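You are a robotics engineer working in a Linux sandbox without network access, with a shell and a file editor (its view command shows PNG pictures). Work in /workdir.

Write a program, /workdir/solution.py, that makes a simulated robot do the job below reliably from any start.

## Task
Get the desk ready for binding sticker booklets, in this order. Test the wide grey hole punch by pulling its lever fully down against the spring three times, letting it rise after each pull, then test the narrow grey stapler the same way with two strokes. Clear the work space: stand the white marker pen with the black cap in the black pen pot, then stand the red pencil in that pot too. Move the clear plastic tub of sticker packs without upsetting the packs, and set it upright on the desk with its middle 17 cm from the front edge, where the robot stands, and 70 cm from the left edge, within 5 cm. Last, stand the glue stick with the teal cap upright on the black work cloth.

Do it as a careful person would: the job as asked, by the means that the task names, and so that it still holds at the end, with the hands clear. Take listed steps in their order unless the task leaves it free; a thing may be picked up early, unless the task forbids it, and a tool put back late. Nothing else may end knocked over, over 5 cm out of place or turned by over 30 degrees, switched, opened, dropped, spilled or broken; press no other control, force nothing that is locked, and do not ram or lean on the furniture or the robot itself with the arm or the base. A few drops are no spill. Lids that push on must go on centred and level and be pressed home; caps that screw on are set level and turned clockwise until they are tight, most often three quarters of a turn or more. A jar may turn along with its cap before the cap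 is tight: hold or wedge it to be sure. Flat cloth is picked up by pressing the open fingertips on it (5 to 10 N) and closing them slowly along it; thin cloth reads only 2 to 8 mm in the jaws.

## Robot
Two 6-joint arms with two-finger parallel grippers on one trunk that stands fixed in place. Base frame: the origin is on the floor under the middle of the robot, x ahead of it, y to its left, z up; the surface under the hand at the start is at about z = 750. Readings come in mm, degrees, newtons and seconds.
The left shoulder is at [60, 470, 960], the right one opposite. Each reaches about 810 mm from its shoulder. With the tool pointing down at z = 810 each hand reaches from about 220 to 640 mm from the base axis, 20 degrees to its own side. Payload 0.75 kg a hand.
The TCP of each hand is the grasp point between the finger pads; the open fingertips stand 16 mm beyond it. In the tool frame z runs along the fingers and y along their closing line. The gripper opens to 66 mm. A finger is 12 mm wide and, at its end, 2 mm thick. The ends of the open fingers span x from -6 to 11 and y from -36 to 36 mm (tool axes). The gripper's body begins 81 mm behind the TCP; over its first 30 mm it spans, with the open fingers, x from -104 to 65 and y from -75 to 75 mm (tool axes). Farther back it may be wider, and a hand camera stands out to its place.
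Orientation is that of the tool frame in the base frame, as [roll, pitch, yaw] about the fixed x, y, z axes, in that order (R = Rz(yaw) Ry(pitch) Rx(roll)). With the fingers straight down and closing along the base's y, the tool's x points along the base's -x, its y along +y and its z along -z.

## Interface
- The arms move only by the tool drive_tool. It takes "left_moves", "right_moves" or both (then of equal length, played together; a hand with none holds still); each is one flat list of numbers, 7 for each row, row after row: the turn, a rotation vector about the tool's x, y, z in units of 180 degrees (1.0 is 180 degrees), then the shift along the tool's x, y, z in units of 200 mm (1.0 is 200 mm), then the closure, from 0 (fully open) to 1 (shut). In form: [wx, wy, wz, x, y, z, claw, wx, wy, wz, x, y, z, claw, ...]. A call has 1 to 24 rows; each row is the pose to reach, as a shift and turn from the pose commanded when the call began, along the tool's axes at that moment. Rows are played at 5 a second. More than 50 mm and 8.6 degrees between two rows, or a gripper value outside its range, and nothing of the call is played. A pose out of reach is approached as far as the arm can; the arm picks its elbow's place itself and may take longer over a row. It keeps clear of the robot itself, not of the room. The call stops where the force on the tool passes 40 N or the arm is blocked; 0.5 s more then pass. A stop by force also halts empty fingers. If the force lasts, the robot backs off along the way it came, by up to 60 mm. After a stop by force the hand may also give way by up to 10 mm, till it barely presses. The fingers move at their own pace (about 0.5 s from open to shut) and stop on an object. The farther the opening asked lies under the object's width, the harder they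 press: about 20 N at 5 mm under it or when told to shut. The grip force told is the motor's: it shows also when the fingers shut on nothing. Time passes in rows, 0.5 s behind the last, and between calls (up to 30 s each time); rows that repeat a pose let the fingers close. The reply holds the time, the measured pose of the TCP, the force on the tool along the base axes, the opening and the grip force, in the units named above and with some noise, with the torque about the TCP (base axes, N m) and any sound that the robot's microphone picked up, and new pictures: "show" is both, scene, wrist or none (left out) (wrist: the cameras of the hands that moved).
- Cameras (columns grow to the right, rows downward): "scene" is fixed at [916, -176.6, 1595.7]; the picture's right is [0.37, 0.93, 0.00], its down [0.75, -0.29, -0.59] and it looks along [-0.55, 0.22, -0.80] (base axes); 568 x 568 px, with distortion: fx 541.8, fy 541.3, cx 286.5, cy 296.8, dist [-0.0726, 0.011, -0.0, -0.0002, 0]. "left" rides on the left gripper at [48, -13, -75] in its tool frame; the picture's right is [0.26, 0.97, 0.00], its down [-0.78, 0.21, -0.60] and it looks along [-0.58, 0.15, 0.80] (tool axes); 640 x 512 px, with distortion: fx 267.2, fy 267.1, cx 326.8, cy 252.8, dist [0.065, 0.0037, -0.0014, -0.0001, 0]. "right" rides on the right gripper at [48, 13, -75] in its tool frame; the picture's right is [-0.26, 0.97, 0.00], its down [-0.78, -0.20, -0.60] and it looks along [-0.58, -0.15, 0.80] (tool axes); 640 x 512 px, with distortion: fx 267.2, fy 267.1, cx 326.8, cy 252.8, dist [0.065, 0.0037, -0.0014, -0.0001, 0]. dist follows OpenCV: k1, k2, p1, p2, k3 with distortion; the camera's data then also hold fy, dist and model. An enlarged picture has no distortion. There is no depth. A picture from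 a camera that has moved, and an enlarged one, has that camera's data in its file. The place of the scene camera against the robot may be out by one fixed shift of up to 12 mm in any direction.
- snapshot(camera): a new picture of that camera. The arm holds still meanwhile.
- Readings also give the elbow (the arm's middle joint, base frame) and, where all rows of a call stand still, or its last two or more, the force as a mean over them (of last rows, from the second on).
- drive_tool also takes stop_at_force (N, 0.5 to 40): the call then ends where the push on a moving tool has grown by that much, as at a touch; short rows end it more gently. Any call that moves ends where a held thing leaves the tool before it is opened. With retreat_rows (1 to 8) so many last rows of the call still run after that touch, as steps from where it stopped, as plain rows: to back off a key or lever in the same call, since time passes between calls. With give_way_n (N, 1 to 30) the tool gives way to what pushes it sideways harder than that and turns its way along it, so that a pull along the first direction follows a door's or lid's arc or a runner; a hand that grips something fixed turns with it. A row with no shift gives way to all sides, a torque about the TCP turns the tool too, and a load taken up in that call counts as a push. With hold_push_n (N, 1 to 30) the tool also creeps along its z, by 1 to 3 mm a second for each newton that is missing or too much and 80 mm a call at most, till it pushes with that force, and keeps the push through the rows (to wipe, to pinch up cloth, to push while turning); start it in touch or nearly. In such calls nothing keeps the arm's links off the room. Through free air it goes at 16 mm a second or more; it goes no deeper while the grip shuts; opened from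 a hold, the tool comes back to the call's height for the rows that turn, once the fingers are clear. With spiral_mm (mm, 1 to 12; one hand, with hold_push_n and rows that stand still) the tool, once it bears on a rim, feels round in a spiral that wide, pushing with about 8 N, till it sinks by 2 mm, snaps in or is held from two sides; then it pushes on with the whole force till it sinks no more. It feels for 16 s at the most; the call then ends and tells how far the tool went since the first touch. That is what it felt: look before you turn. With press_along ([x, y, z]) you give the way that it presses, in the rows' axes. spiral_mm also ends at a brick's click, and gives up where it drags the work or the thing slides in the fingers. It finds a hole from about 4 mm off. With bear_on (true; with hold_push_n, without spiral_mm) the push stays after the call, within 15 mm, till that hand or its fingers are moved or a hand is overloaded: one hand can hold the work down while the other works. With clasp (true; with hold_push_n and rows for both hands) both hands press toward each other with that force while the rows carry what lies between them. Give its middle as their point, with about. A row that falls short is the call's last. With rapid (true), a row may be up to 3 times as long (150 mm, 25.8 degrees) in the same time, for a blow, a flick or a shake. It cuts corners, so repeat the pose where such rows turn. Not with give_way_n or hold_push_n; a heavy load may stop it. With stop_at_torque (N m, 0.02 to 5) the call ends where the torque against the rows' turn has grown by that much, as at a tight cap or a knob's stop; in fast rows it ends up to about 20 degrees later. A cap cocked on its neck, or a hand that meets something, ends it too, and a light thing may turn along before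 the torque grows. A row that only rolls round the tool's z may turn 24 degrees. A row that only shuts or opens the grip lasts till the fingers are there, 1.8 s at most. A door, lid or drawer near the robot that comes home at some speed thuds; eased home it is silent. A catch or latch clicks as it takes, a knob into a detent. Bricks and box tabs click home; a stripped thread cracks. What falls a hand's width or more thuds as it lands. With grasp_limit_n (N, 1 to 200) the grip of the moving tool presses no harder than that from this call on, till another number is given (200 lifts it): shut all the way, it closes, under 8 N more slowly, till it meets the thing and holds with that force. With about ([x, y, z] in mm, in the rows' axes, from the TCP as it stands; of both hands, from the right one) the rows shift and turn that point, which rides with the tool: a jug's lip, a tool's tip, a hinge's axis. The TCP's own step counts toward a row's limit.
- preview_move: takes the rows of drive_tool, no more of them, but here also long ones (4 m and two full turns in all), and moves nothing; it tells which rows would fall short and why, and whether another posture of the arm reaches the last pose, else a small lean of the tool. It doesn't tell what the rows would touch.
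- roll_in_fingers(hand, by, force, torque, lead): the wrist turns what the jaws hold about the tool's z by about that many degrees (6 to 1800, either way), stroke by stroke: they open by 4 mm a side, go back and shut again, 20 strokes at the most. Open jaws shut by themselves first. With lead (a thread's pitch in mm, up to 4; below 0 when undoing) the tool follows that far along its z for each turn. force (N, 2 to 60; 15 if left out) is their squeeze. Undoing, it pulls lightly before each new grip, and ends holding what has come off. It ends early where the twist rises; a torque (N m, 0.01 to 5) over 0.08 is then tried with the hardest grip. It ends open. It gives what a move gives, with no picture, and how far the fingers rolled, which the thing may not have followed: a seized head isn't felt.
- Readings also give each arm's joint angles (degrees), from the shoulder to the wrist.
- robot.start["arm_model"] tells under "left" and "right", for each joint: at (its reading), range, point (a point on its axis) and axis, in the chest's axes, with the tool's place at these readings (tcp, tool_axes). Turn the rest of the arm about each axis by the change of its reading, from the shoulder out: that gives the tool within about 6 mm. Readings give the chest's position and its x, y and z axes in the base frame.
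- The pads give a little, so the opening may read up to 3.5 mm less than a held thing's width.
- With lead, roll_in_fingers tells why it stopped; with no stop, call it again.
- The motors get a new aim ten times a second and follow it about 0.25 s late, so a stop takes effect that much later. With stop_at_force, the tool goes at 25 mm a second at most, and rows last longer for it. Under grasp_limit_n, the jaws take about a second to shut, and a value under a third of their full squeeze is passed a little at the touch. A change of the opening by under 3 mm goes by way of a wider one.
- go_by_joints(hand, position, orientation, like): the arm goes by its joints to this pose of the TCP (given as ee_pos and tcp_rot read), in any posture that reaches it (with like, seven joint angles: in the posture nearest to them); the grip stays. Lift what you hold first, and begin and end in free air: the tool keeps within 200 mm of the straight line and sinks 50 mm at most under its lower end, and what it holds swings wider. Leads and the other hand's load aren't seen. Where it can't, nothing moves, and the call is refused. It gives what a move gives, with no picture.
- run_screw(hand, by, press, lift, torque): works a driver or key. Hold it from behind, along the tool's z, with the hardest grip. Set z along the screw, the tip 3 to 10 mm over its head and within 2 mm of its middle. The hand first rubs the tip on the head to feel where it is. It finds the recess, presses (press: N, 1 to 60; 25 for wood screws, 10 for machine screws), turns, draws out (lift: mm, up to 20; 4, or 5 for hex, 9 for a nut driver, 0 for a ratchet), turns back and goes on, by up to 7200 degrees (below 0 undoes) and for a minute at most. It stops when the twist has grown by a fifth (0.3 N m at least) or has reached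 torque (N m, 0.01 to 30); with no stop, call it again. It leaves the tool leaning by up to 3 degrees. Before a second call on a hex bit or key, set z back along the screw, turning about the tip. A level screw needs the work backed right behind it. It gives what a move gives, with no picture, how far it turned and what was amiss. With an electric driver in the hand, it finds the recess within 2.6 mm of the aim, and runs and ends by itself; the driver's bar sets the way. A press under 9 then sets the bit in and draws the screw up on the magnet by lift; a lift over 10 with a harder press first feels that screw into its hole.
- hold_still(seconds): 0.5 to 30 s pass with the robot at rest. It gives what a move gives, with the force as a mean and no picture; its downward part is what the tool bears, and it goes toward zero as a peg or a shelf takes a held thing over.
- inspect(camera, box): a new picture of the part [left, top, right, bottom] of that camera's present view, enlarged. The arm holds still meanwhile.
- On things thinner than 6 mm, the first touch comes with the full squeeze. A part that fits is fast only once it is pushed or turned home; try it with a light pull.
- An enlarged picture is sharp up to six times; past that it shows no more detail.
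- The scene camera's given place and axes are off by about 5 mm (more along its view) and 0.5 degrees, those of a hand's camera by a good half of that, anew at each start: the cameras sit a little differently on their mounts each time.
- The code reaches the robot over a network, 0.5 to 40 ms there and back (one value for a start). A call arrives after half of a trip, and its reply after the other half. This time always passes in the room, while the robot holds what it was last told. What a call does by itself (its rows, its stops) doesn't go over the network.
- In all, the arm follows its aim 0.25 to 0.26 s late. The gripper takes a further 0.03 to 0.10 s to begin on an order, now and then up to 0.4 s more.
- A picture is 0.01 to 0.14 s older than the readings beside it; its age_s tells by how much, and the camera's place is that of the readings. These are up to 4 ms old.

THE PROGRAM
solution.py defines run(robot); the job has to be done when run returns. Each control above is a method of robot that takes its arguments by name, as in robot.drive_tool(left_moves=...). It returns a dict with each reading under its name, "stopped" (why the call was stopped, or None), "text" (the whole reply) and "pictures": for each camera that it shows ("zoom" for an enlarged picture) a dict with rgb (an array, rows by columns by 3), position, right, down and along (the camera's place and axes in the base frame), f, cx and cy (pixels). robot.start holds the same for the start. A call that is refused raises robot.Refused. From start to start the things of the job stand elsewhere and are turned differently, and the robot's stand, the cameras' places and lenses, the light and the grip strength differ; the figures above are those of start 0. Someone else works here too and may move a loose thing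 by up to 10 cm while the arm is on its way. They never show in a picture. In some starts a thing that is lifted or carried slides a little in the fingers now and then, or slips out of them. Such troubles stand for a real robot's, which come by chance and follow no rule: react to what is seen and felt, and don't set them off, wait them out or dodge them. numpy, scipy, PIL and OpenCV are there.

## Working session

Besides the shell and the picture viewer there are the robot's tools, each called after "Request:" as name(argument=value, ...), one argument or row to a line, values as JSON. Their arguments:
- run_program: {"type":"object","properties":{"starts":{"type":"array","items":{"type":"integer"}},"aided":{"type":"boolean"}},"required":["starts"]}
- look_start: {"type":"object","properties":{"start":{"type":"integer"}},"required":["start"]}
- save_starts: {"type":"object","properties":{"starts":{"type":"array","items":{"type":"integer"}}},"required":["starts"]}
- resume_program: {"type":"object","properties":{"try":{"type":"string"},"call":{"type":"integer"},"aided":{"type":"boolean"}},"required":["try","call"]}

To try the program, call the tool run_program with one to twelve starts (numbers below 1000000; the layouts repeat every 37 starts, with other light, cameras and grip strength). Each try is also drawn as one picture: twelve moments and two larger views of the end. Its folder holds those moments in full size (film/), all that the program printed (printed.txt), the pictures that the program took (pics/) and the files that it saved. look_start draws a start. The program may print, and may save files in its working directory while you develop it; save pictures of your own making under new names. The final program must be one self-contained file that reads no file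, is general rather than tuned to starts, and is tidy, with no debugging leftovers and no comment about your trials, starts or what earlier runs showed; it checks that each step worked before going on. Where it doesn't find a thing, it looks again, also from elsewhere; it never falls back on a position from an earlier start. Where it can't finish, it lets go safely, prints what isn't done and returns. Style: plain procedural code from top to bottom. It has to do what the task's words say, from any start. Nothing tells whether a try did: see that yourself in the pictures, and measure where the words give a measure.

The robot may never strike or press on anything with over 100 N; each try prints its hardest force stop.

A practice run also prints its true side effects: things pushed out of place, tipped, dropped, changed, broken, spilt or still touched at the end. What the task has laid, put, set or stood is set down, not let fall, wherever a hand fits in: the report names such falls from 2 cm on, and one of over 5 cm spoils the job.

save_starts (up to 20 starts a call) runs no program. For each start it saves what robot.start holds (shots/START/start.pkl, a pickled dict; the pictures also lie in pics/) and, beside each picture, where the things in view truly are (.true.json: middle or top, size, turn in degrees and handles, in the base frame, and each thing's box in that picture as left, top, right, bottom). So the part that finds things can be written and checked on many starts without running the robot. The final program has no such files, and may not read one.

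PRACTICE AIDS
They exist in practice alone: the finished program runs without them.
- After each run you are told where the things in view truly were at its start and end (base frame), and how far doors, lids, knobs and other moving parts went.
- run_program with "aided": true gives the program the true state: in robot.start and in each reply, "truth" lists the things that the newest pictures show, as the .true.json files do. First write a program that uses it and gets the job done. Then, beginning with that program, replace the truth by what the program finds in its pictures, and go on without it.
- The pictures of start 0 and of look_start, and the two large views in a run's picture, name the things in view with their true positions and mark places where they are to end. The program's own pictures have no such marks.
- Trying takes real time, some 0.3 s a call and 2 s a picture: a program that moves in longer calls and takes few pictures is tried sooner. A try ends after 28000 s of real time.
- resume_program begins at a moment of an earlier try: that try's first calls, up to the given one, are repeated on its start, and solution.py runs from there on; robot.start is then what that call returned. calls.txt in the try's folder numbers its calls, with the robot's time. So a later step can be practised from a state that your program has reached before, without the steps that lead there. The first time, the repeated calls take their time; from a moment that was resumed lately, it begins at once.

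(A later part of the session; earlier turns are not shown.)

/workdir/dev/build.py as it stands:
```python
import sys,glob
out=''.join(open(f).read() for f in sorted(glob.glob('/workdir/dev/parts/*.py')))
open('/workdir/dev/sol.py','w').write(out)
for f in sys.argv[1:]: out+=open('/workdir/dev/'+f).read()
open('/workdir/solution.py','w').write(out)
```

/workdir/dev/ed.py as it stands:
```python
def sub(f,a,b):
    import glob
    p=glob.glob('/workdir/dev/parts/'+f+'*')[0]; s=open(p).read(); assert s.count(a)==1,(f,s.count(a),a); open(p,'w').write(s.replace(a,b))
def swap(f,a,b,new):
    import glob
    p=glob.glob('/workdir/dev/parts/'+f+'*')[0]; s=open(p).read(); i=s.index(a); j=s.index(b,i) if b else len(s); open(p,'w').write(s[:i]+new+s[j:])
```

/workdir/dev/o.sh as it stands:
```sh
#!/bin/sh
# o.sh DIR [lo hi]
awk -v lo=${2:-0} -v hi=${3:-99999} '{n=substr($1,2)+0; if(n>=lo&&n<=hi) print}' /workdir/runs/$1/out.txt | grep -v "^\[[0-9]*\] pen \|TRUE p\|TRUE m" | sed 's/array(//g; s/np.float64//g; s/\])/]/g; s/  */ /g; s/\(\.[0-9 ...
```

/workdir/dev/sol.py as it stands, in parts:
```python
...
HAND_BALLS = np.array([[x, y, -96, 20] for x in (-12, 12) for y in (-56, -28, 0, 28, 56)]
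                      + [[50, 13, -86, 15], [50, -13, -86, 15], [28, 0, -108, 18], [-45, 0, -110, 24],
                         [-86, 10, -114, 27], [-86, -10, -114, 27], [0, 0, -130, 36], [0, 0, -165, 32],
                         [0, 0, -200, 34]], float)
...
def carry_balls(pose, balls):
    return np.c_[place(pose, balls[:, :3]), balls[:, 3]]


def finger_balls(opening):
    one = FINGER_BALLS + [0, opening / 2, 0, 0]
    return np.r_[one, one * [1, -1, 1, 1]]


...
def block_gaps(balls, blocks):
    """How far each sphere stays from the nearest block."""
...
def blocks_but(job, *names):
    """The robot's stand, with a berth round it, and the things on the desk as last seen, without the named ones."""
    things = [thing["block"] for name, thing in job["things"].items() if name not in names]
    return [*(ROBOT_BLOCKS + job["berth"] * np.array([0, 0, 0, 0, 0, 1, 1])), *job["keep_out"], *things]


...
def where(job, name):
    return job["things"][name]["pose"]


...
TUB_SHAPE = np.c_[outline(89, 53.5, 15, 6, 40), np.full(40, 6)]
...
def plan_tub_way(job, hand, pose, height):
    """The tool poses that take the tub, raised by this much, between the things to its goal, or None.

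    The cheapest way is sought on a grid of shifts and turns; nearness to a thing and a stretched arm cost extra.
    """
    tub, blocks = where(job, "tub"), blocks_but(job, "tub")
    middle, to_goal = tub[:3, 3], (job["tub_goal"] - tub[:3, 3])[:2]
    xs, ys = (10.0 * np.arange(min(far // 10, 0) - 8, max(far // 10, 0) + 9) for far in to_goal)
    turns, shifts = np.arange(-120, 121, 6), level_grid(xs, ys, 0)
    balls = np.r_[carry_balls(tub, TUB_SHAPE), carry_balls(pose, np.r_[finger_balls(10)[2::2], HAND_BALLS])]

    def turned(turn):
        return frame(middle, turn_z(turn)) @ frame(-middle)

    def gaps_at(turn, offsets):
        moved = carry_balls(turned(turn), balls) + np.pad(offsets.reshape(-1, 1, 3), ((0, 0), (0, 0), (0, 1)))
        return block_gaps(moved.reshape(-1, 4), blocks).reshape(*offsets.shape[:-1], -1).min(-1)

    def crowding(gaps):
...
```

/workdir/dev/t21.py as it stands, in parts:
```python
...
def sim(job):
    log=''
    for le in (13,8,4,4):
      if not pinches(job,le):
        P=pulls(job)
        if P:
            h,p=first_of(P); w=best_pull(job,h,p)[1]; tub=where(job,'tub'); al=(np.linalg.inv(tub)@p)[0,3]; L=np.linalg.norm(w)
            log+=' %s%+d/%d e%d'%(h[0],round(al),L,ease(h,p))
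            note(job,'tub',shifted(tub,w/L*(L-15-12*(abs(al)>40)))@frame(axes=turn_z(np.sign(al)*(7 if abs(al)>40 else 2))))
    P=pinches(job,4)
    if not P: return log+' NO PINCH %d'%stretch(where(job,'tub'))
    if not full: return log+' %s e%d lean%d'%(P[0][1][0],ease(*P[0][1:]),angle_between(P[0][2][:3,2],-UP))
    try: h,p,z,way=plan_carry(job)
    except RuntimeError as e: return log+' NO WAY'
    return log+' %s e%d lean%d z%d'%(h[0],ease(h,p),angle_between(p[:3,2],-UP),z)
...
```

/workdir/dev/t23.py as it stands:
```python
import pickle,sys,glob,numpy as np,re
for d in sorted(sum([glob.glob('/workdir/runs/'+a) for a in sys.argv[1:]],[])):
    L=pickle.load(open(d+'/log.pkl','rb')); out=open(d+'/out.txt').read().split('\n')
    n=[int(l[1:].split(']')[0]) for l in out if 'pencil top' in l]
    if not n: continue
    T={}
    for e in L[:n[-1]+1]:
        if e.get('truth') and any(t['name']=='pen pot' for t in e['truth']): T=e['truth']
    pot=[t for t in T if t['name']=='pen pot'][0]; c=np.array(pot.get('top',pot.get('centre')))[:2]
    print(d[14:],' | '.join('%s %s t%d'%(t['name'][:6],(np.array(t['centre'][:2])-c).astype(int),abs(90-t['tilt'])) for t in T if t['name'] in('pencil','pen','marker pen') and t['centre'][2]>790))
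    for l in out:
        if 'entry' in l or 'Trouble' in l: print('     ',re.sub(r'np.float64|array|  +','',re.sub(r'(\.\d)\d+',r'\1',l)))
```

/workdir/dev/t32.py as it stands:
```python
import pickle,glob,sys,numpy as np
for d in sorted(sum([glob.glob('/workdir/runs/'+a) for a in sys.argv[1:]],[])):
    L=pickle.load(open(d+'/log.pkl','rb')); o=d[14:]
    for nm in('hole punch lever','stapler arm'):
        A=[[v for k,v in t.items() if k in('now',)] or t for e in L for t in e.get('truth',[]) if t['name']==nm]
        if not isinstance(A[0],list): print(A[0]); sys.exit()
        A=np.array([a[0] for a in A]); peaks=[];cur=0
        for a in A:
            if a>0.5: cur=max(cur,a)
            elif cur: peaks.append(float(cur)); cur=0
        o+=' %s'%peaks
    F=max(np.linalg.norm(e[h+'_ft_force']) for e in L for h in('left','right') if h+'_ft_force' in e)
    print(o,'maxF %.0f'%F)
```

```bash
cd /workdir/dev; sed -i 's/h,p=first_of(P)/h,p=first_of(P,"tub")/' t21.py; cat t10.py | head -20; ./o.sh 024_start116 0 2000 | grep -n -i -E "way|off|down|Trouble|sticker" | head -40
```

```text
from t6 import *
def draw(job,s):
    im=np.full((300,330,3),235,np.uint8); k=.3
    px=lambda p:(int((750-p[1])*k),int((900-p[0])*k))
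    def blk(b,c):
        P=place(frame((b[0],b[1],0),turn_z(b[2])),outline(b[3],b[4],b[5],0)); cv2.polylines(im,[np.int32([px(p) for p in P])],True,c,1)
    for b in ROBOT_BLOCKS: blk(b,(0,0,0))
    for n,t in job['things'].items(): blk(t['block'],{'tub':(0,0,255),'pen pot':(200,0,0)}.get(n,(90,90,90)))
    cv2.circle(im,px(job['goal']),15,(0,160,0),1); cv2.putText(im,str(s),(3,14),0,.5,(0,0,0),1)
    return im
if __name__=='__main__':
    save('a.png',sheet([draw(layout(s),s) for s in range(20)],5))
    for s in range(37):
        j=layout(s); g=j['goal']; print(s,g,where(j,'tub')[:2,3]-g,where(j,'pen pot')[:2,3]-g,where(j,'stapler')[:2,3]-g,round(heading(where(j,'tub')[:2,0])),round(heading(where(j,'stapler')[:2,0])),where(j,'glue stick')[:2,3]-where(j,'hole punch')[:2,3])
32:[119] down ([ 0.2, -0.1, 0.2], [0.8, 0.2, 0.5]) [-8.4, 9.3, 3.6]
33:[119] TRUE sticker tub [589.0, 27.0, 783.0] yaw -135.0 tilt 0 [750.0, 816.0]
64:[195] down ([-0. , -0.2, -0.1], [-2.5, -0.1, 1. ]) [3.9, -2.8, 9.1]
65:[195] TRUE sticker tub [589.0, 27.0, 783.0] yaw -135.0 tilt 0 [750.0, 816.0]
91:[247] off [ 318.1 -171.2 0. ]
92:[247] TRUE sticker tub [589.0, 27.0, 783.0] yaw -135.0 tilt 0 [750.0, 816.0]
98:[265] way left 16 24 1267 gap 3 [39 38 38 34 30 27 26 20 14 17 22 24 26 27 28 27 24 24 19 19 18 17 15 14 14] end 23.90 66 reach 485
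103:[273] TRUE sticker tub [501.0, 108.0, 789.0] yaw -136.0 tilt 2 [753.0, 825.0]
105:[274] TRUE sticker tub [435.0, 129.0, 794.0] yaw -94.0 tilt 2 [757.0, 830.0]
107:[275] TRUE sticker tub [356.0, 213.0, 796.0] yaw -52.0 tilt 2 [759.0, 833.0]
109:[276] TRUE sticker tub [297.0, 223.0, 800.0] yaw -70.0 tilt 2 [764.0, 836.0]
110:[280] down ([-0.3, -0.1, 0.7], [-1. , 0.6, 1. ]) [2.4, -5.0, 2.7]
111:[280] TRUE sticker tub [296.0, 223.0, 783.0] yaw -71.0 tilt 0 [750.0, 817.0]
114:[287] off [26.1 24.5 0. ]
115:[287] TRUE sticker tub [296.0, 224.0, 783.0] yaw -71.0 tilt 0 [750.0, 816.0]
116:[287] Trouble: the tub does not stand at its goal.
119:[290] off [26.2 24.5 0. ]
120:[290] TRUE sticker tub [296.0, 224.0, 783.0] yaw -71.0 tilt 0 [750.0, 816.0]
121:[290] Trouble: no hand gets at the tub.
124:[293] off [26.2 24.5 0. ]
125:[293] TRUE sticker tub [296.0, 224.0, 783.0] yaw -71.0 tilt 0 [750.0, 816.0]
126:[293] Trouble: no hand gets at the tub.
129:[296] off [26.2 24.6 0. ]
130:[296] TRUE sticker tub [296.0, 224.0, 783.0] yaw -71.0 tilt 0 [750.0, 816.0]
131:[296] Trouble: no hand gets at the tub.
134:[299] off [26.2 24.6 0. ]
135:[299] TRUE sticker tub [296.0, 224.0, 783.0] yaw -71.0 tilt 0 [750.0, 816.0]
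136:[299] Trouble: no hand gets at the tub.
139:[302] off [26.2 24.6 0. ]
140:[302] TRUE sticker tub [296.0, 224.0, 783.0] yaw -71.0 tilt 0 [750.0, 816.0]
141:[302] Trouble: no hand gets at the tub.
```

```bash
cd /workdir/dev; python3 - <<'E'
from ed import sub,swap
sub('80','off[near, None] ** 2 / 2 + 8 * crowding','off[near, None] ** 2 + 8 * crowding')
sub('80','np.minimum(near, 14) - 0.2','np.minimum(near, 11) - 0.2')
sub('80','[:2]) < 33','[:2]) < 43')
sub('80','"end", off[nodes[-1][:2]],','"end", off[nodes[-1][:2]], np.linalg.norm(stations[-1, :2] - to_goal),')
E
python3 build.py logger.py; sed -i "s/^pulls.__globals__\['TRACE'\]=.*/pulls.__globals__['TRACE']=(lambda *a:print('   ',a[1:6],min(a[6]),[round(float(v)) for v in a[8:11]])) if 'v' in sys.argv else (lambda *a:None)/" t21.py; (timeout 560 python3 t21.py 0 full v > /tmp/a1.txt & timeout 560 python3 t21.py 1 full v > /tmp/a2.txt; wait); cat /tmp/a1.txt /tmp/a2.txt | paste - - | cut -c1-170
```

```text
Traceback (most recent call last):
  File "/workdir/dev/t21.py", line 36, in <module>
    else: print(s,sim(setup(s)),'%.0fs'%(time.time()-t),flush=True)
                  ~~~^^^^^^^^^^
  File "/workdir/dev/t21.py", line 24, in sim
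    try: h,p,z,way=plan_carry(job)
                   ~~~~~~~~~~^^^^^
  File "<string>", line 1777, in plan_carry
  File "<string>", line 1767, in plan_tub_way
  File "/workdir/dev/t21.py", line 2, in <lambda>
    pulls.__globals__['TRACE']=(lambda *a:print('   ',a[1:6],min(a[6]),[round(float(v)) for v in a[8:11]])) if 'v' in sys.argv else (lambda *a:None)
                                                             ~~~^^^^^^
TypeError: 'int' object is not iterable
Traceback (most recent call last):
  File "/workdir/dev/t21.py", line 36, in <module>
    else: print(s,sim(setup(s)),'%.0fs'%(time.time()-t),flush=True)
                  ~~~^^^^^^^^^^
  File "/workdir/dev/t21.py", line 24, in sim
    try: h,p,z,way=plan_carry(job)
                   ~~~~~~~~~~^^^^^
  File "<string>", line 1777, in plan_carry
  File "<string>", line 1767, in plan_tub_way
  File "/workdir/dev/t21.py", line 2, in <lambda>
    pulls.__globals__['TRACE']=(lambda *a:print('   ',a[1:6],min(a[6]),[round(float(v)) for v in a[8:11]])) if 'v' in sys.argv else (lambda *a:None)
                                                             ~~~^^^^^^
TypeError: 'int' object is not iterable
```

```bash
cd /workdir/dev; sed -i "s/a\[1:6\],min(a\[6\]),\[round(float(v)) for v in a\[8:11\]\]/a[1:3],a[6],min(a[7]),[round(float(v)) for v in a[9:12]]/" t21.py; (timeout 560 python3 t21.py 0 full v > /tmp/a1.txt & timeout 560 python3 t21.py 1 full v > /tmp/a2.txt; wait); cat /tmp/a1.txt /tmp/a2.txt | paste - - | cut -c1-170
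```

```text
    ('left', 16) -1 1 [7, 7, -6]	0  l-25/96 e18 l e21 lean5 z16 6s
    ('left', 16) 2 11 [12, 20, -120]	2  l+0/62 e18 l e23 lean5 z16 7s
    ('left', 16) 24 23 [4, 3, -42]	4  l+0/113 e14 l e17 lean5 z16 5s
    ('right', 16) 8 11 [6, 7, 120]	6  r-50/113 e12 r e15 lean30 z16 5s
    ('left', 16) 19 15 [4, 3, -42]	8  l+0/113 e14 l e17 lean5 z16 6s
    ('left', 16) 20 19 [2, 2, -36]	10  l-25/113 e16 l e18 lean5 z16 5s
    ('left', 16) 8 12 [18, 23, -120]	12  l+0/96 e21 l e24 lean5 z16 6s
    ('left', 16) 23 21 [4, 3, -42]	14  l+0/113 e14 l e17 lean5 z16 6s
    ('right', 16) 8 11 [6, 7, 120]	16  r-50/113 e12 r e15 lean30 z16 6s
    ('left', 16) 24 22 [5, 5, -42]	18  l+0/96 e16 l e20 lean5 z16 7s
    ('left', 16) 21 18 [6, 7, -24]	20  l-50/113 e16 l e10 lean5 z16 7s
    ('left', 16) 20 19 [6, 7, 120]	22  l+0/113 e14 l e17 lean5 z16 7s
    ('left', 16) 21 17 [4, 3, -36]	24  l+0/113 e14 l e17 lean5 z16 7s
    ('right', 16) 8 11 [6, 7, 120]	26  r-50/113 e12 r e15 lean30 z16 6s
    ('right', 16) 8 11 [6, 7, 120]	28  r-50/113 e12 r e15 lean30 z16 6s
    ('left', 16) 16 15 [7, 7, -6]	30  l-25/96 e16 l e11 lean5 z16 7s
    ('left', 16) 8 12 [18, 24, -120]	32  l+0/96 e21 l e24 lean5 z16 7s
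    ('left', 16) 3 9 [7, 7, -6]	34  l-25/96 e16 l e11 lean5 z16 6s
    ('left', 16) 21 21 [6, 6, -24]	36  l-50/113 e16 l e10 lean5 z16 6s
    ('left', 16) 18 17 [2, 2, -36]	1  l-25/113 e16 l e18 lean5 z16 6s
    ('left', 16) 11 11 [6, 7, -24]	3  l-50/113 e16 l e10 lean5 z16 6s
    ('left', 16) 1 11 [20, 35, 60]	5  l+0/130 e10 l e25 lean5 z16 6s
    ('left', 16) 25 24 [4, 4, -42]	7  l+0/113 e14 l e17 lean5 z16 5s
    ('left', 16) 7 9 [6, 6, 0]	9  l-50/113 e16 l e10 lean5 z16 5s
    ('right', 16) 8 11 [6, 7, 120]	11  r-50/113 e12 r e15 lean30 z16 6s
    ('left', 16) 5 11 [10, 18, -120]	13  l-25/130 e11 l e25 lean5 z16 6s
    ('left', 16) 20 20 [6, 7, 120]	15  l+0/113 e14 l e17 lean5 z16 6s
    ('left', 16) 21 19 [5, 4, -42]	17  l-25/96 e18 l e21 lean5 z16 6s
    ('left', 16) 24 21 [4, 3, -42]	19  l+0/113 e14 l e17 lean5 z16 6s
    ('left', 16) 21 19 [2, 2, -36]	21  l-25/113 e16 l e18 lean5 z16 6s
    ('right', 16) 8 11 [6, 7, 120]	23  r-50/113 e12 r e15 lean30 z16 6s
    ('left', 16) 12 12 [4, 3, -36]	25  l+0/113 e14 l e17 lean5 z16 6s
    ('left', 16) 22 19 [4, 3, -42]	27  l+0/113 e14 l e17 lean5 z16 6s
    ('left', 16) 8 12 [18, 24, -120]	29  l+0/96 e21 l e24 lean5 z16 7s
    ('left', 16) 25 23 [4, 3, -42]	31  l+0/113 e14 l e17 lean5 z16 7s
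    ('left', 16) 21 22 [4, 3, -36]	33  l+0/113 e14 l e17 lean5 z16 7s
    ('right', 16) 8 11 [6, 7, 120]	35  r-50/113 e12 r e15 lean30 z16 7s
```

```bash
cd /workdir/dev; python3 - <<'E'
from ed import sub,swap
sub('80','''    tub, blocks = where(job, "tub"), blocks_but(job, "tub")
''','''    tub, hand_balls = where(job, "tub"), np.r_[finger_balls(10)[2::2], HAND_BALLS]
''')
sub('80','''    balls = np.r_[carry_balls(tub, TUB_SHAPE), carry_balls(pose, np.r_[finger_balls(10)[2::2], HAND_BALLS])]
''','''    bodies = [(carry_balls(tub, TUB_SHAPE), blocks_but({**job, "berth": 0.0}, "tub")),
              (carry_balls(pose, hand_balls), blocks_but(job, "tub"))]
''')
sub('80','''        moved = carry_balls(turned(turn), balls) + np.pad(offsets.reshape(-1, 1, 3), ((0, 0), (0, 0), (0, 1)))
        return block_gaps(moved.reshape(-1, 4), blocks).reshape(*offsets.shape[:-1], -1).min(-1)
''','''        moves = np.pad(offsets.reshape(-1, 1, 3), ((0, 0), (0, 0), (0, 1)))
        gaps = [block_gaps((carry_balls(turned(turn), balls) + moves).reshape(-1, 4), blocks)
                for balls, blocks in bodies]
        return np.minimum(*(part.reshape(*offsets.shape[:-1], -1).min(-1) for part in gaps))
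''')
E
python3 build.py logger.py; (timeout 560 python3 t21.py 0 full v > /tmp/a1.txt & timeout 560 python3 t21.py 1 full v > /tmp/a2.txt; wait); cat /tmp/a1.txt /tmp/a2.txt | paste - - | cut -c1-170 | awk '$3<16 || NF!=14'
```

```text
    ('left', 16) -1 1 [5, 5, -24]	0  l-25/96 e18 l e21 lean5 z16 7s
    ('left', 16) 9 12 [16, 20, -42]	2  l+0/62 e18 l e23 lean5 z16 7s
    ('left', 16) 24 24 [4, 3, -18]	4  l+0/113 e14 l e17 lean5 z16 7s
    ('right', 16) 8 11 [6, 7, 120]	6  r-50/113 e12 r e15 lean30 z16 7s
    ('left', 16) 19 15 [4, 3, -18]	8  l+0/113 e14 l e17 lean5 z16 7s
    ('left', 16) 20 19 [2, 2, -12]	10  l-25/113 e16 l e18 lean5 z16 7s
    ('left', 16) 11 12 [14, 15, -120]	12  l+0/96 e21 l e24 lean5 z16 7s
    ('left', 16) 23 21 [4, 3, -42]	14  l+0/113 e14 l e17 lean5 z16 7s
    ('right', 16) 8 11 [6, 7, 120]	16  r-50/113 e12 r e15 lean30 z16 7s
    ('left', 16) 24 22 [5, 5, -42]	18  l+0/96 e16 l e20 lean5 z16 8s
    ('left', 16) 23 21 [6, 7, -12]	20  l-50/113 e16 l e10 lean5 z16 9s
    ('left', 16) 20 19 [4, 3, -24]	22  l+0/113 e14 l e17 lean5 z16 9s
    ('left', 16) 21 17 [4, 3, -12]	24  l+0/113 e14 l e17 lean5 z16 10s
    ('right', 16) 8 11 [6, 7, 120]	26  r-50/113 e12 r e15 lean30 z16 9s
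    ('right', 16) 8 11 [6, 7, 120]	28  r-50/113 e12 r e15 lean30 z16 8s
    ('left', 16) 16 15 [5, 5, -24]	30  l-25/96 e16 l e11 lean5 z16 8s
    ('left', 16) 11 12 [14, 15, -120]	32  l+0/96 e21 l e24 lean5 z16 8s
    ('left', 16) 3 9 [5, 5, -24]	34  l-25/96 e16 l e11 lean5 z16 7s
    ('left', 16) 21 20 [6, 7, -12]	36  l-50/113 e16 l e10 lean5 z16 7s
    ('left', 16) 18 17 [2, 2, -24]	1  l-25/113 e16 l e18 lean5 z16 6s
    ('left', 16) 11 11 [6, 6, -12]	3  l-50/113 e16 l e10 lean5 z16 6s
    ('left', 16) 10 13 [18, 20, -42]	5  l+0/130 e10 l e25 lean5 z16 6s
    ('left', 16) 25 24 [4, 4, -42]	7  l+0/113 e14 l e17 lean5 z16 7s
    ('left', 16) 7 9 [6, 6, -12]	9  l-50/113 e16 l e10 lean5 z16 7s
    ('right', 16) 8 11 [6, 7, 120]	11  r-50/113 e12 r e15 lean30 z16 8s
    ('left', 16) 10 13 [16, 18, -42]	13  l-25/130 e11 l e25 lean5 z16 7s
    ('left', 16) 23 21 [4, 3, -24]	15  l+0/113 e14 l e17 lean5 z16 7s
    ('left', 16) 21 19 [5, 5, -6]	17  l-25/96 e18 l e21 lean5 z16 7s
    ('left', 16) 27 24 [4, 3, -18]	19  l+0/113 e14 l e17 lean5 z16 9s
    ('left', 16) 21 19 [2, 2, -36]	21  l-25/113 e16 l e18 lean5 z16 9s
    ('right', 16) 8 11 [6, 7, 120]	23  r-50/113 e12 r e15 lean30 z16 9s
    ('left', 16) 12 12 [4, 3, -18]	25  l+0/113 e14 l e17 lean5 z16 10s
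    ('left', 16) 25 24 [4, 3, -18]	27  l+0/113 e14 l e17 lean5 z16 9s
    ('left', 16) 11 12 [14, 15, -120]	29  l+0/96 e21 l e24 lean5 z16 9s
    ('left', 16) 27 24 [4, 3, -18]	31  l+0/113 e14 l e17 lean5 z16 8s
    ('left', 16) 21 22 [4, 3, -18]	33  l+0/113 e14 l e17 lean5 z16 8s
    ('right', 16) 8 11 [6, 7, 120]	35  r-50/113 e12 r e15 lean30 z16 7s
```

Request:
run_program(
  starts=[113,116,120,125,133,142],
  aided=true,
)

```text
start 113: the program ran to its end; ended at 609 s after 287 calls; force stops 0; side effects: none; picture: runs/025_start113/film.png
truly, at the start (base frame, mm): hole punch lever middle [280.0, -60.0, 808.0], turned to -0.0 degrees (shut 0.0, open 16.0); stapler arm middle [310.0, 119.0, 791.0], turned to -0.0 degrees (shut 0.0, open 9.0); marker pen middle [394.0, 231.0, 759.0], turned -127.0 degrees; pen pot top [524.0, 505.0, 754.0], turned -117.0 degrees; pencil middle [252.0, 437.0, 754.0], turned -60.0 degrees; sticker tub middle [589.0, 127.0, 783.0], turned -135.0 degrees; desk front strip top [225.0, 100.0, 750.0], turned -90.0 degrees; glue stick middle [300.0, -161.0, 798.0], turned 136.0 degrees; work cloth middle [517.0, -189.0, 751.0]; hole punch middle [290.0, -60.0, 769.0], turned -90.0 degrees; stapler middle [310.0, 120.0, 766.0], turned -90.0 degrees; pen middle [495.0, 502.0, 825.0], turned 3.0 degrees; pen middle [510.0, 480.0, 825.0], turned 65.0 degrees; pencil middle [506.0, 532.0, 839.0], turned -55.0 degrees; pencil middle [542.0, 478.0, 839.0], turned 124.0 degrees; marker pen middle [533.0, 519.0, 821.0], turned -11.0 degrees
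truly, at the end (base frame, mm): hole punch lever middle [282.0, -60.0, 808.0], turned to -0.0 degrees (shut 0.0, open 16.0); stapler arm middle [310.0, 118.0, 791.0], turned to -0.0 degrees (shut 0.0, open 9.0); marker pen middle [521.0, 501.0, 821.0], turned 29.0 degrees; pen pot top [524.0, 505.0, 754.0], turned -117.0 degrees; pencil middle [503.0, 482.0, 840.0], turned -74.0 degrees; sticker tub middle [286.0, 302.0, 783.0], turned -178.0 degrees; desk front strip top [225.0, 100.0, 750.0], turned -90.0 degrees; glue stick middle [482.0, -220.0, 800.0], turned 136.0 degrees; work cloth middle [517.0, -189.0, 751.0]; pencil middle [506.0, 532.0, 839.0], turned -55.0 degrees; pen middle [495.0, 502.0, 824.0], turned 3.0 degrees; pen middle [512.0, 479.0, 825.0], turned 75.0 degrees; marker pen middle [533.0, 519.0, 821.0], turned -10.0 degrees; pencil middle [542.0, 478.0, 839.0], turned 124.0 degrees; pen middle [552.0, 506.0, 825.0], turned 179.0 degrees; pen pot middle [524.0, 505.0, 799.0], turned -117.0 degrees
truly, parts that move: hole punch lever turns from 0 (shut) to 16 (open) degrees: -0 at the start, -0 to 16 on the way, -0 at the end; stapler arm turns from 0 (shut) to 9 (open) degrees: -0 at the start, -0 to 9 on the way, -0 at the end; pen case lid turns from 0 (shut) to 115 (open) degrees: -0 at the start, -0 to -0 on the way, -0 at the end

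start 116: the program ran to its end; ended at 717 s after 331 calls; force stops 0; side effects: none; picture: runs/025_start116/film.png
truly, at the start (base frame, mm): hole punch lever middle [280.0, -160.0, 808.0], turned to -0.0 degrees (shut 0.0, open 16.0); stapler arm middle [310.0, 19.0, 791.0], turned to -0.0 degrees (shut 0.0, open 9.0); marker pen middle [346.0, 199.0, 759.0], turned -114.0 degrees; pen pot top [495.0, 313.0, 754.0], turned 82.0 degrees; pencil middle [321.0, 325.0, 754.0], turned 4.0 degrees; sticker tub middle [589.0, 27.0, 783.0], turned -135.0 degrees; desk front strip top [225.0, 0.0, 750.0], turned -90.0 degrees; glue stick middle [340.0, -280.0, 798.0], turned 54.0 degrees; work cloth middle [517.0, -289.0, 751.0]; hole punch middle [290.0, -160.0, 769.0], turned -90.0 degrees; stapler middle [310.0, 20.0, 766.0], turned -90.0 degrees; pen middle [469.0, 303.0, 825.0], turned 18.0 degrees; pencil middle [470.0, 333.0, 839.0], turned -37.0 degrees; pencil middle [520.0, 294.0, 839.0], turned 144.0 degrees; marker pen middle [491.0, 297.0, 821.0], turned -172.0 degrees; pen middle [500.0, 341.0, 825.0], turned -96.0 degrees
truly, at the end (base frame, mm): hole punch lever middle [283.0, -160.0, 808.0], turned to -0.0 degrees (shut 0.0, open 16.0); stapler arm middle [310.0, 18.0, 791.0], turned to -0.0 degrees (shut 0.0, open 9.0); marker pen middle [499.0, 316.0, 821.0], turned 38.0 degrees; pen pot top [496.0, 310.0, 754.0], turned 80.0 degrees; pencil middle [513.0, 285.0, 840.0], turned -173.0 degrees; sticker tub middle [288.0, 197.0, 783.0], turned -177.0 degrees; desk front strip top [225.0, 0.0, 750.0], turned -90.0 degrees; glue stick middle [471.0, -289.0, 800.0], turned 50.0 degrees; work cloth middle [517.0, -289.0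, 751.0]; index card middle [440.0, 790.0, 751.0], turned -87.0 degrees; pencil middle [471.0, 330.0, 839.0], turned -34.0 degrees; pen middle [502.0, 338.0, 825.0], turned -101.0 degrees; letter sheet middle [480.0, -865.0, 750.0]; pen middle [469.0, 301.0, 825.0], turned 15.0 degrees; index card middle [560.0, 790.0, 751.0], turned -90.0 degrees
truly, parts that move: hole punch lever turns from 0 (shut) to 16 (open) degrees: -0 at the start, -0 to 16 on the way, -0 at the end; stapler arm turns from 0 (shut) to 9 (open) degrees: -0 at the start, -0 to 9 on the way, -0 at the end; pen case lid turns from 0 (shut) to 115 (open) degrees: -0 at the start, -0 to -0 on the way, -0 at the end; resin lamp switch slides from 0 (shut) to 12 (open) mm: 0 at the start, 0 to 0 on the way, 0 at the end

start 120: the program ran to its end; ended at 663 s after 307 calls; force stops 0; side effects: none; picture: runs/025_start120/film.png
truly, at the start (base frame, mm): hole punch lever middle [330.0, -110.0, 808.0], turned to -0.0 degrees (shut 0.0, open 16.0); stapler arm middle [360.0, 69.0, 791.0], turned to -0.0 degrees (shut 0.0, open 9.0); marker pen middle [465.0, 105.0, 759.0], turned 92.0 degrees; pen pot top [561.0, 287.0, 754.0], turned 101.0 degrees; pencil middle [381.0, 303.0, 754.0], turned -137.0 degrees; sticker tub middle [639.0, 77.0, 783.0], turned -135.0 degrees; desk front strip top [275.0, 50.0, 750.0], turned -90.0 degrees; glue stick middle [356.0, -218.0, 798.0], turned -62.0 degrees; work cloth middle [567.0, -239.0, 751.0]; hole punch middle [340.0, -110.0, 769.0], turned -90.0 degrees; pencil middle [531.0, 297.0, 839.0], turned -18.0 degrees; stapler middle [360.0, 70.0, 766.0], turned -90.0 degrees; pen middle [539.0, 269.0, 825.0], turned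 37.0 degrees; pen middle [557.0, 315.0, 825.0], turned -77.0 degrees; marker pen middle [562.0, 270.0, 821.0], turned -153.0 degrees; pencil middle [591.0, 277.0, 839.0], turned 163.0 degrees
truly, at the end (base frame, mm): hole punch lever middle [333.0, -110.0, 808.0], turned to -0.0 degrees (shut 0.0, open 16.0); stapler arm middle [360.0, 68.0, 791.0], turned to -0.0 degrees (shut 0.0, open 9.0); marker pen middle [543.0, 302.0, 821.0], turned 16.0 degrees; pencil middle [561.0, 318.0, 840.0], turned -69.0 degrees; sticker tub middle [326.0, 249.0, 783.0], turned -158.0 degrees; desk front strip top [275.0, 50.0, 750.0], turned -90.0 degrees; glue stick middle [518.0, -275.0, 800.0], turned -59.0 degrees; work cloth middle [567.0, -239.0, 751.0]; letter sheet middle [530.0, -815.0, 750.0]; pond sticker pack middle [316.0, 301.0, 770.0], turned -158.0 degrees; lilac sticker pack middle [314.0, 299.0, 769.0], turned -158.0 degrees; moon sticker pack middle [343.0, 298.0, 774.0], turned -158.0 degrees; night sticker pack middle [315.0, 296.0, 770.0], turned -158.0 degrees; tulip sticker pack middle [315.0, 289.0, 775.0], turned -158.0 degrees; rosebud sticker pack middle [312.0, 285.0, 775.0], turned -158.0 degrees; sprig sticker pack middle [317.0, 283.0, 775.0], turned -158.0 degrees
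truly, parts that move: hole punch lever turns from 0 (shut) to 16 (open) degrees: -0 at the start, -0 to 16 on the way, -0 at the end; stapler arm turns from 0 (shut) to 9 (open) degrees: -0 at the start, -0 to 9 on the way, -0 at the end; pen case lid turns from 0 (shut) to 115 (open) degrees: -0 at the start, -0 to -0 on the way, -0 at the end

start 125: the program ran to its end; ended at 586 s after 275 calls; force stops 0; side effects: none; picture: runs/025_start125/film.png
truly, at the start (base frame, mm): hole punch lever middle [330.0, -110.0, 808.0], turned to -0.0 degrees (shut 0.0, open 16.0); stapler arm middle [360.0, 69.0, 791.0], turned to -0.0 degrees (shut 0.0, open 9.0); marker pen middle [451.0, 136.0, 759.0], turned -116.0 degrees; pen pot top [655.0, 343.0, 754.0], turned -104.0 degrees; pencil middle [273.0, 333.0, 754.0], turned 57.0 degrees; sticker tub middle [639.0, 77.0, 783.0], turned -135.0 degrees; desk front strip top [275.0, 50.0, 750.0], turned -90.0 degrees; glue stick middle [395.0, -210.0, 798.0], turned -134.0 degrees; work cloth middle [567.0, -239.0, 751.0]; hole punch middle [340.0, -110.0, 769.0], turned -90.0 degrees; stapler middle [360.0, 70.0, 766.0], turned -90.0 degrees; pen middle [628.0, 334.0, 825.0], turned 16.0 degrees; pencil middle [632.0, 365.0, 839.0], turned -42.0 degrees; pen middle [647.0, 316.0, 825.0], turned 78.0 degrees; pencil middle [678.0, 321.0, 839.0], turned 137.0 degrees; marker pen middle [661.0, 358.0, 821.0], turned 2.0 degrees
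truly, at the end (base frame, mm): hole punch lever middle [332.0, -110.0, 808.0], turned to -0.0 degrees (shut 0.0, open 16.0); stapler arm middle [360.0, 68.0, 791.0], turned to -0.0 degrees (shut 0.0, open 9.0); marker pen middle [660.0, 337.0, 821.0], turned 18.0 degrees; pen pot top [655.0, 343.0, 754.0], turned -104.0 degrees; pencil middle [631.0, 322.0, 840.0], turned -140.0 degrees; sticker tub middle [317.0, 251.0, 783.0], turned 180.0 degrees; desk front strip top [275.0, 50.0, 750.0], turned -90.0 degrees; glue stick middle [514.0, -271.0, 800.0], turned -138.0 degrees; work cloth middle [567.0, -239.0, 751.0]; index card middle [490.0, 840.0, 751.0], turned -87.0 degrees; pond sticker pack middle [326.0, 302.0, 772.0], turned 180.0 degrees; lilac sticker pack middle [324.0, 301.0, 770.0], turned 180.0 degrees; night sticker pack middle [323.0, 299.0, 771.0], turned 180.0 degrees; tulip sticker pack middle [321.0, 293.0, 774.0], turned 180.0 degrees; letter sheet middle [530.0, -815.0, 750.0]; rosebud sticker pack middle [316.0, 290.0, 775.0], turned 180.0 degrees
truly, parts that move: hole punch lever turns from 0 (shut) to 16 (open) degrees: -0 at the start, -0 to 16 on the way, -0 at the end; stapler arm turns from 0 (shut) to 9 (open) degrees: -0 at the start, -0 to 9 on the way, -0 at the end; pen case lid turns from 0 (shut) to 115 (open) degrees: -0 at the start, -0 to -0 on the way, -0 at the end

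start 133: the program ran to its end; ended at 596 s after 268 calls; force stops 0; side effects: none; picture: runs/025_start133/film.png
truly, at the start (base frame, mm): hole punch lever middle [330.0, -110.0, 808.0], turned to -0.0 degrees (shut 0.0, open 16.0); stapler arm middle [360.0, 69.0, 791.0], turned to -0.0 degrees (shut 0.0, open 9.0); marker pen middle [422.0, 169.0, 759.0], turned 87.0 degrees; pen pot top [585.0, 340.0, 754.0], turned -30.0 degrees; pencil middle [287.0, 230.0, 754.0], turned 17.0 degrees; sticker tub middle [639.0, 77.0, 783.0], turned -135.0 degrees; desk front strip top [275.0, 50.0, 750.0], turned -90.0 degrees; glue stick middle [388.0, -242.0, 798.0], turned 133.0 degrees; work cloth middle [567.0, -239.0, 751.0]; hole punch middle [340.0, -110.0, 769.0], turned -90.0 degrees; stapler middle [360.0, 70.0, 766.0], turned -90.0 degrees; pencil middle [558.0, 323.0, 839.0], turned 32.0 degrees; pen middle [586.0, 311.0, 825.0], turned 90.0 degrees; marker pen middle [572.0, 350.0, 821.0], turned 77.0 degrees; pen middle [609.0, 325.0, 825.0], turned 152.0 degrees; pen middle [586.0, 368.0, 825.0], turned -94.0 degrees
truly, at the end (base frame, mm): hole punch lever middle [332.0, -109.0, 808.0], turned to -0.0 degrees (shut 0.0, open 16.0); stapler arm middle [360.0, 68.0, 791.0], turned to -0.0 degrees (shut 0.0, open 9.0); marker pen middle [590.0, 340.0, 821.0], turned -34.0 degrees; pencil middle [551.0, 340.0, 840.0], turned 175.0 degrees; sticker tub middle [317.0, 241.0, 783.0], turned -163.0 degrees; glue stick middle [506.0, -266.0, 800.0], turned 133.0 degrees; work cloth middle [567.0, -239.0, 751.0]; letter sheet middle [530.0, -815.0, 750.0]; pond sticker pack middle [312.0, 293.0, 770.0], turned -163.0 degrees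; lilac sticker pack middle [311.0, 292.0, 769.0], turned -163.0 degrees; night sticker pack middle [311.0, 289.0, 770.0], turned -163.0 degrees; moon sticker pack middle [339.0, 288.0, 774.0], turned -163.0 degrees; tulip sticker pack middle [310.0, 281.0, 775.0], turned -163.0 degrees; rosebud sticker pack middle [307.0, 278.0, 776.0], turned -163.0 degrees; sprig sticker pack middle [312.0, 275.0, 775.0], turned -163.0 degrees
truly, parts that move: hole punch lever turns from 0 (shut) to 16 (open) degrees: -0 at the start, -0 to 16 on the way, -0 at the end; stapler arm turns from 0 (shut) to 9 (open) degrees: -0 at the start, -0 to 9 on the way, -0 at the end; pen case lid turns from 0 (shut) to 115 (open) degrees: -0 at the start, -0 to -0 on the way, -0 at the end

start 142: the program ran to its end; ended at 582 s after 271 calls; force stops 0; side effects: none; picture: runs/025_start142/film.png
truly, at the start (base frame, mm): hole punch lever middle [330.0, -110.0, 808.0], turned to -0.0 degrees (shut 0.0, open 16.0); stapler arm middle [360.0, 69.0, 791.0], turned to -0.0 degrees (shut 0.0, open 9.0); marker pen middle [422.0, 254.0, 759.0], turned -84.0 degrees; pen pot top [614.0, 359.0, 754.0], turned 38.0 degrees; pencil middle [308.0, 229.0, 754.0], turned -101.0 degrees; sticker tub middle [639.0, 77.0, 783.0], turned -135.0 degrees; desk front strip top [275.0, 50.0, 750.0], turned -90.0 degrees; glue stick middle [369.0, -204.0, 798.0], turned -143.0 degrees; work cloth middle [567.0, -239.0, 751.0]; hole punch middle [340.0, -110.0, 769.0], turned -90.0 degrees; pen middle [588.0, 370.0, 825.0], turned -26.0 degrees; pencil middle [619.0, 327.0, 839.0], turned 100.0 degrees; stapler middle [360.0, 70.0, 766.0], turned -90.0 degrees; pencil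 middle [609.0, 391.0, 839.0], turned -81.0 degrees; marker pen middle [600.0, 351.0, 821.0], turned 144.0 degrees; pen middle [641.0, 349.0, 825.0], turned 158.0 degrees
truly, at the end (base frame, mm): hole punch lever middle [333.0, -109.0, 808.0], turned to -0.0 degrees (shut 0.0, open 16.0); stapler arm middle [360.0, 68.0, 791.0], turned to -0.0 degrees (shut 0.0, open 9.0); marker pen middle [619.0, 359.0, 821.0], turned -2.0 degrees; pen pot top [614.0, 359.0, 754.0], turned 38.0 degrees; pencil middle [645.0, 365.0, 840.0], turned -172.0 degrees; sticker tub middle [316.0, 258.0, 783.0], turned -143.0 degrees; desk front strip top [275.0, 50.0, 750.0], turned -90.0 degrees; glue stick middle [507.0, -266.0, 800.0], turned -143.0 degrees; work cloth middle [567.0, -239.0, 751.0]; moon sticker pack middle [321.0, 309.0, 774.0], turned -144.0 degrees; pond sticker pack middle [294.0, 305.0, 770.0], turned -143.0 degrees; lilac sticker pack middle [293.0, 304.0, 769.0], turned -143.0 degrees; night sticker pack middle [294.0, 301.0, 770.0], turned -143.0 degrees; tulip sticker pack middle [296.0, 293.0, 775.0], turned -143.0 degrees; index card middle [490.0, 840.0, 751.0], turned -87.0 degrees; letter sheet middle [530.0, -815.0, 750.0]
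truly, parts that move: hole punch lever turns from 0 (shut) to 16 (open) degrees: -0 at the start, -0 to 16 on the way, -0 at the end; stapler arm turns from 0 (shut) to 9 (open) degrees: -0 at the start, -0 to 9 on the way, -0 at the end; pen case lid turns from 0 (shut) to 115 (open) degrees: -0 at the start, -0 to -0 on the way, -0 at the end
```

```bash
cd /workdir/dev; for d in ../runs/025_*; do echo "== $d"; cat $d/printed.txt | grep -v -E "^\[" | head -8; grep -E "Trouble|CRASH|All done|Not done" $d/out.txt | head; done; python3 t32.py '025_*'; python3 t23.py '025_*'
```

```text
== ../runs/025_start113
[160] Trouble: the pencil has been moved.
[287] All done.
== ../runs/025_start116
[331] All done.
== ../runs/025_start120
[307] All done.
== ../runs/025_start125
[275] All done.
== ../runs/025_start133
[268] All done.
== ../runs/025_start142
[271] All done.
025_start113 [16.0, 16.0, 16.0] [9.0, 9.0] maxF 28
025_start116 [16.0, 16.0, 16.0] [9.0, 9.0] maxF 30
025_start120 [16.0, 16.0, 16.0] [9.0, 9.0] maxF 29
025_start125 [16.0, 16.0, 16.0] [9.0, 9.0] maxF 31
025_start133 [16.0, 16.0, 16.0] [9.0, 9.0] maxF 28
025_start142 [16.0, 16.0, 16.0] [9.0, 9.0] maxF 26
025_start113 marker [-3 -4] t0 | pencil [-21 -23] t5 | pencil [-18  27] t7 | pen [-29  -3] t7 | pen [-12 -26] t7
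      [114] entry ((16.9), ([-3. , -4.5,0. ]), 19.0, 36) 1224
      [160] Trouble: the pencil has been moved.
      [186] entry ((30.4), ([-24. , -13.5,0. ]), 13.0, -36) 1116
025_start116 marker [3 6] t0 | pencil [ 17 -25] t7
      [146] entry ((12.7), ([4.5, 4.5, 0. ]), 19.0, 48) 1224
      [219] entry ((31.7), ([9. , -25.5,0. ]), 8.0, 0) 1116
025_start120 marker [-18  15] t0 | pencil [ 0 31] t5
      [145] entry ((8.0), ([-16.5,18. ,0. ]), 8.0, 12) 900
      [198] entry ((31.9), ([ 3. , 25.5,0. ]), 8.0, -42) 864
025_start125 marker [ 5 -6] t0 | pencil [-24 -21] t4
      [121] entry ((5.7), ([ 4.5, -7.5,0. ]), 19.0, 24) 468
      [173] entry ((26.9), ([-19.5, -19.5,0. ]), 19.0, 12) 612
025_start133 marker [6 0] t0 | pencil [-33   0] t3
      [118] entry ((10.7), ([10.5,1.5,0. ]), 19.0, -36) 864
      [167] entry ((30.7), ([-27. ,1.5,0. ]), 8.0, -42) 828
025_start142 marker [5 0] t0 | pencil [31  6] t5
      [112] entry ((13.0), ([6., 0., 0.]), 19.0, 6) 648
      [169] entry ((30.7), ([27. ,4.5,0. ]), 8.0, 12) 720
```

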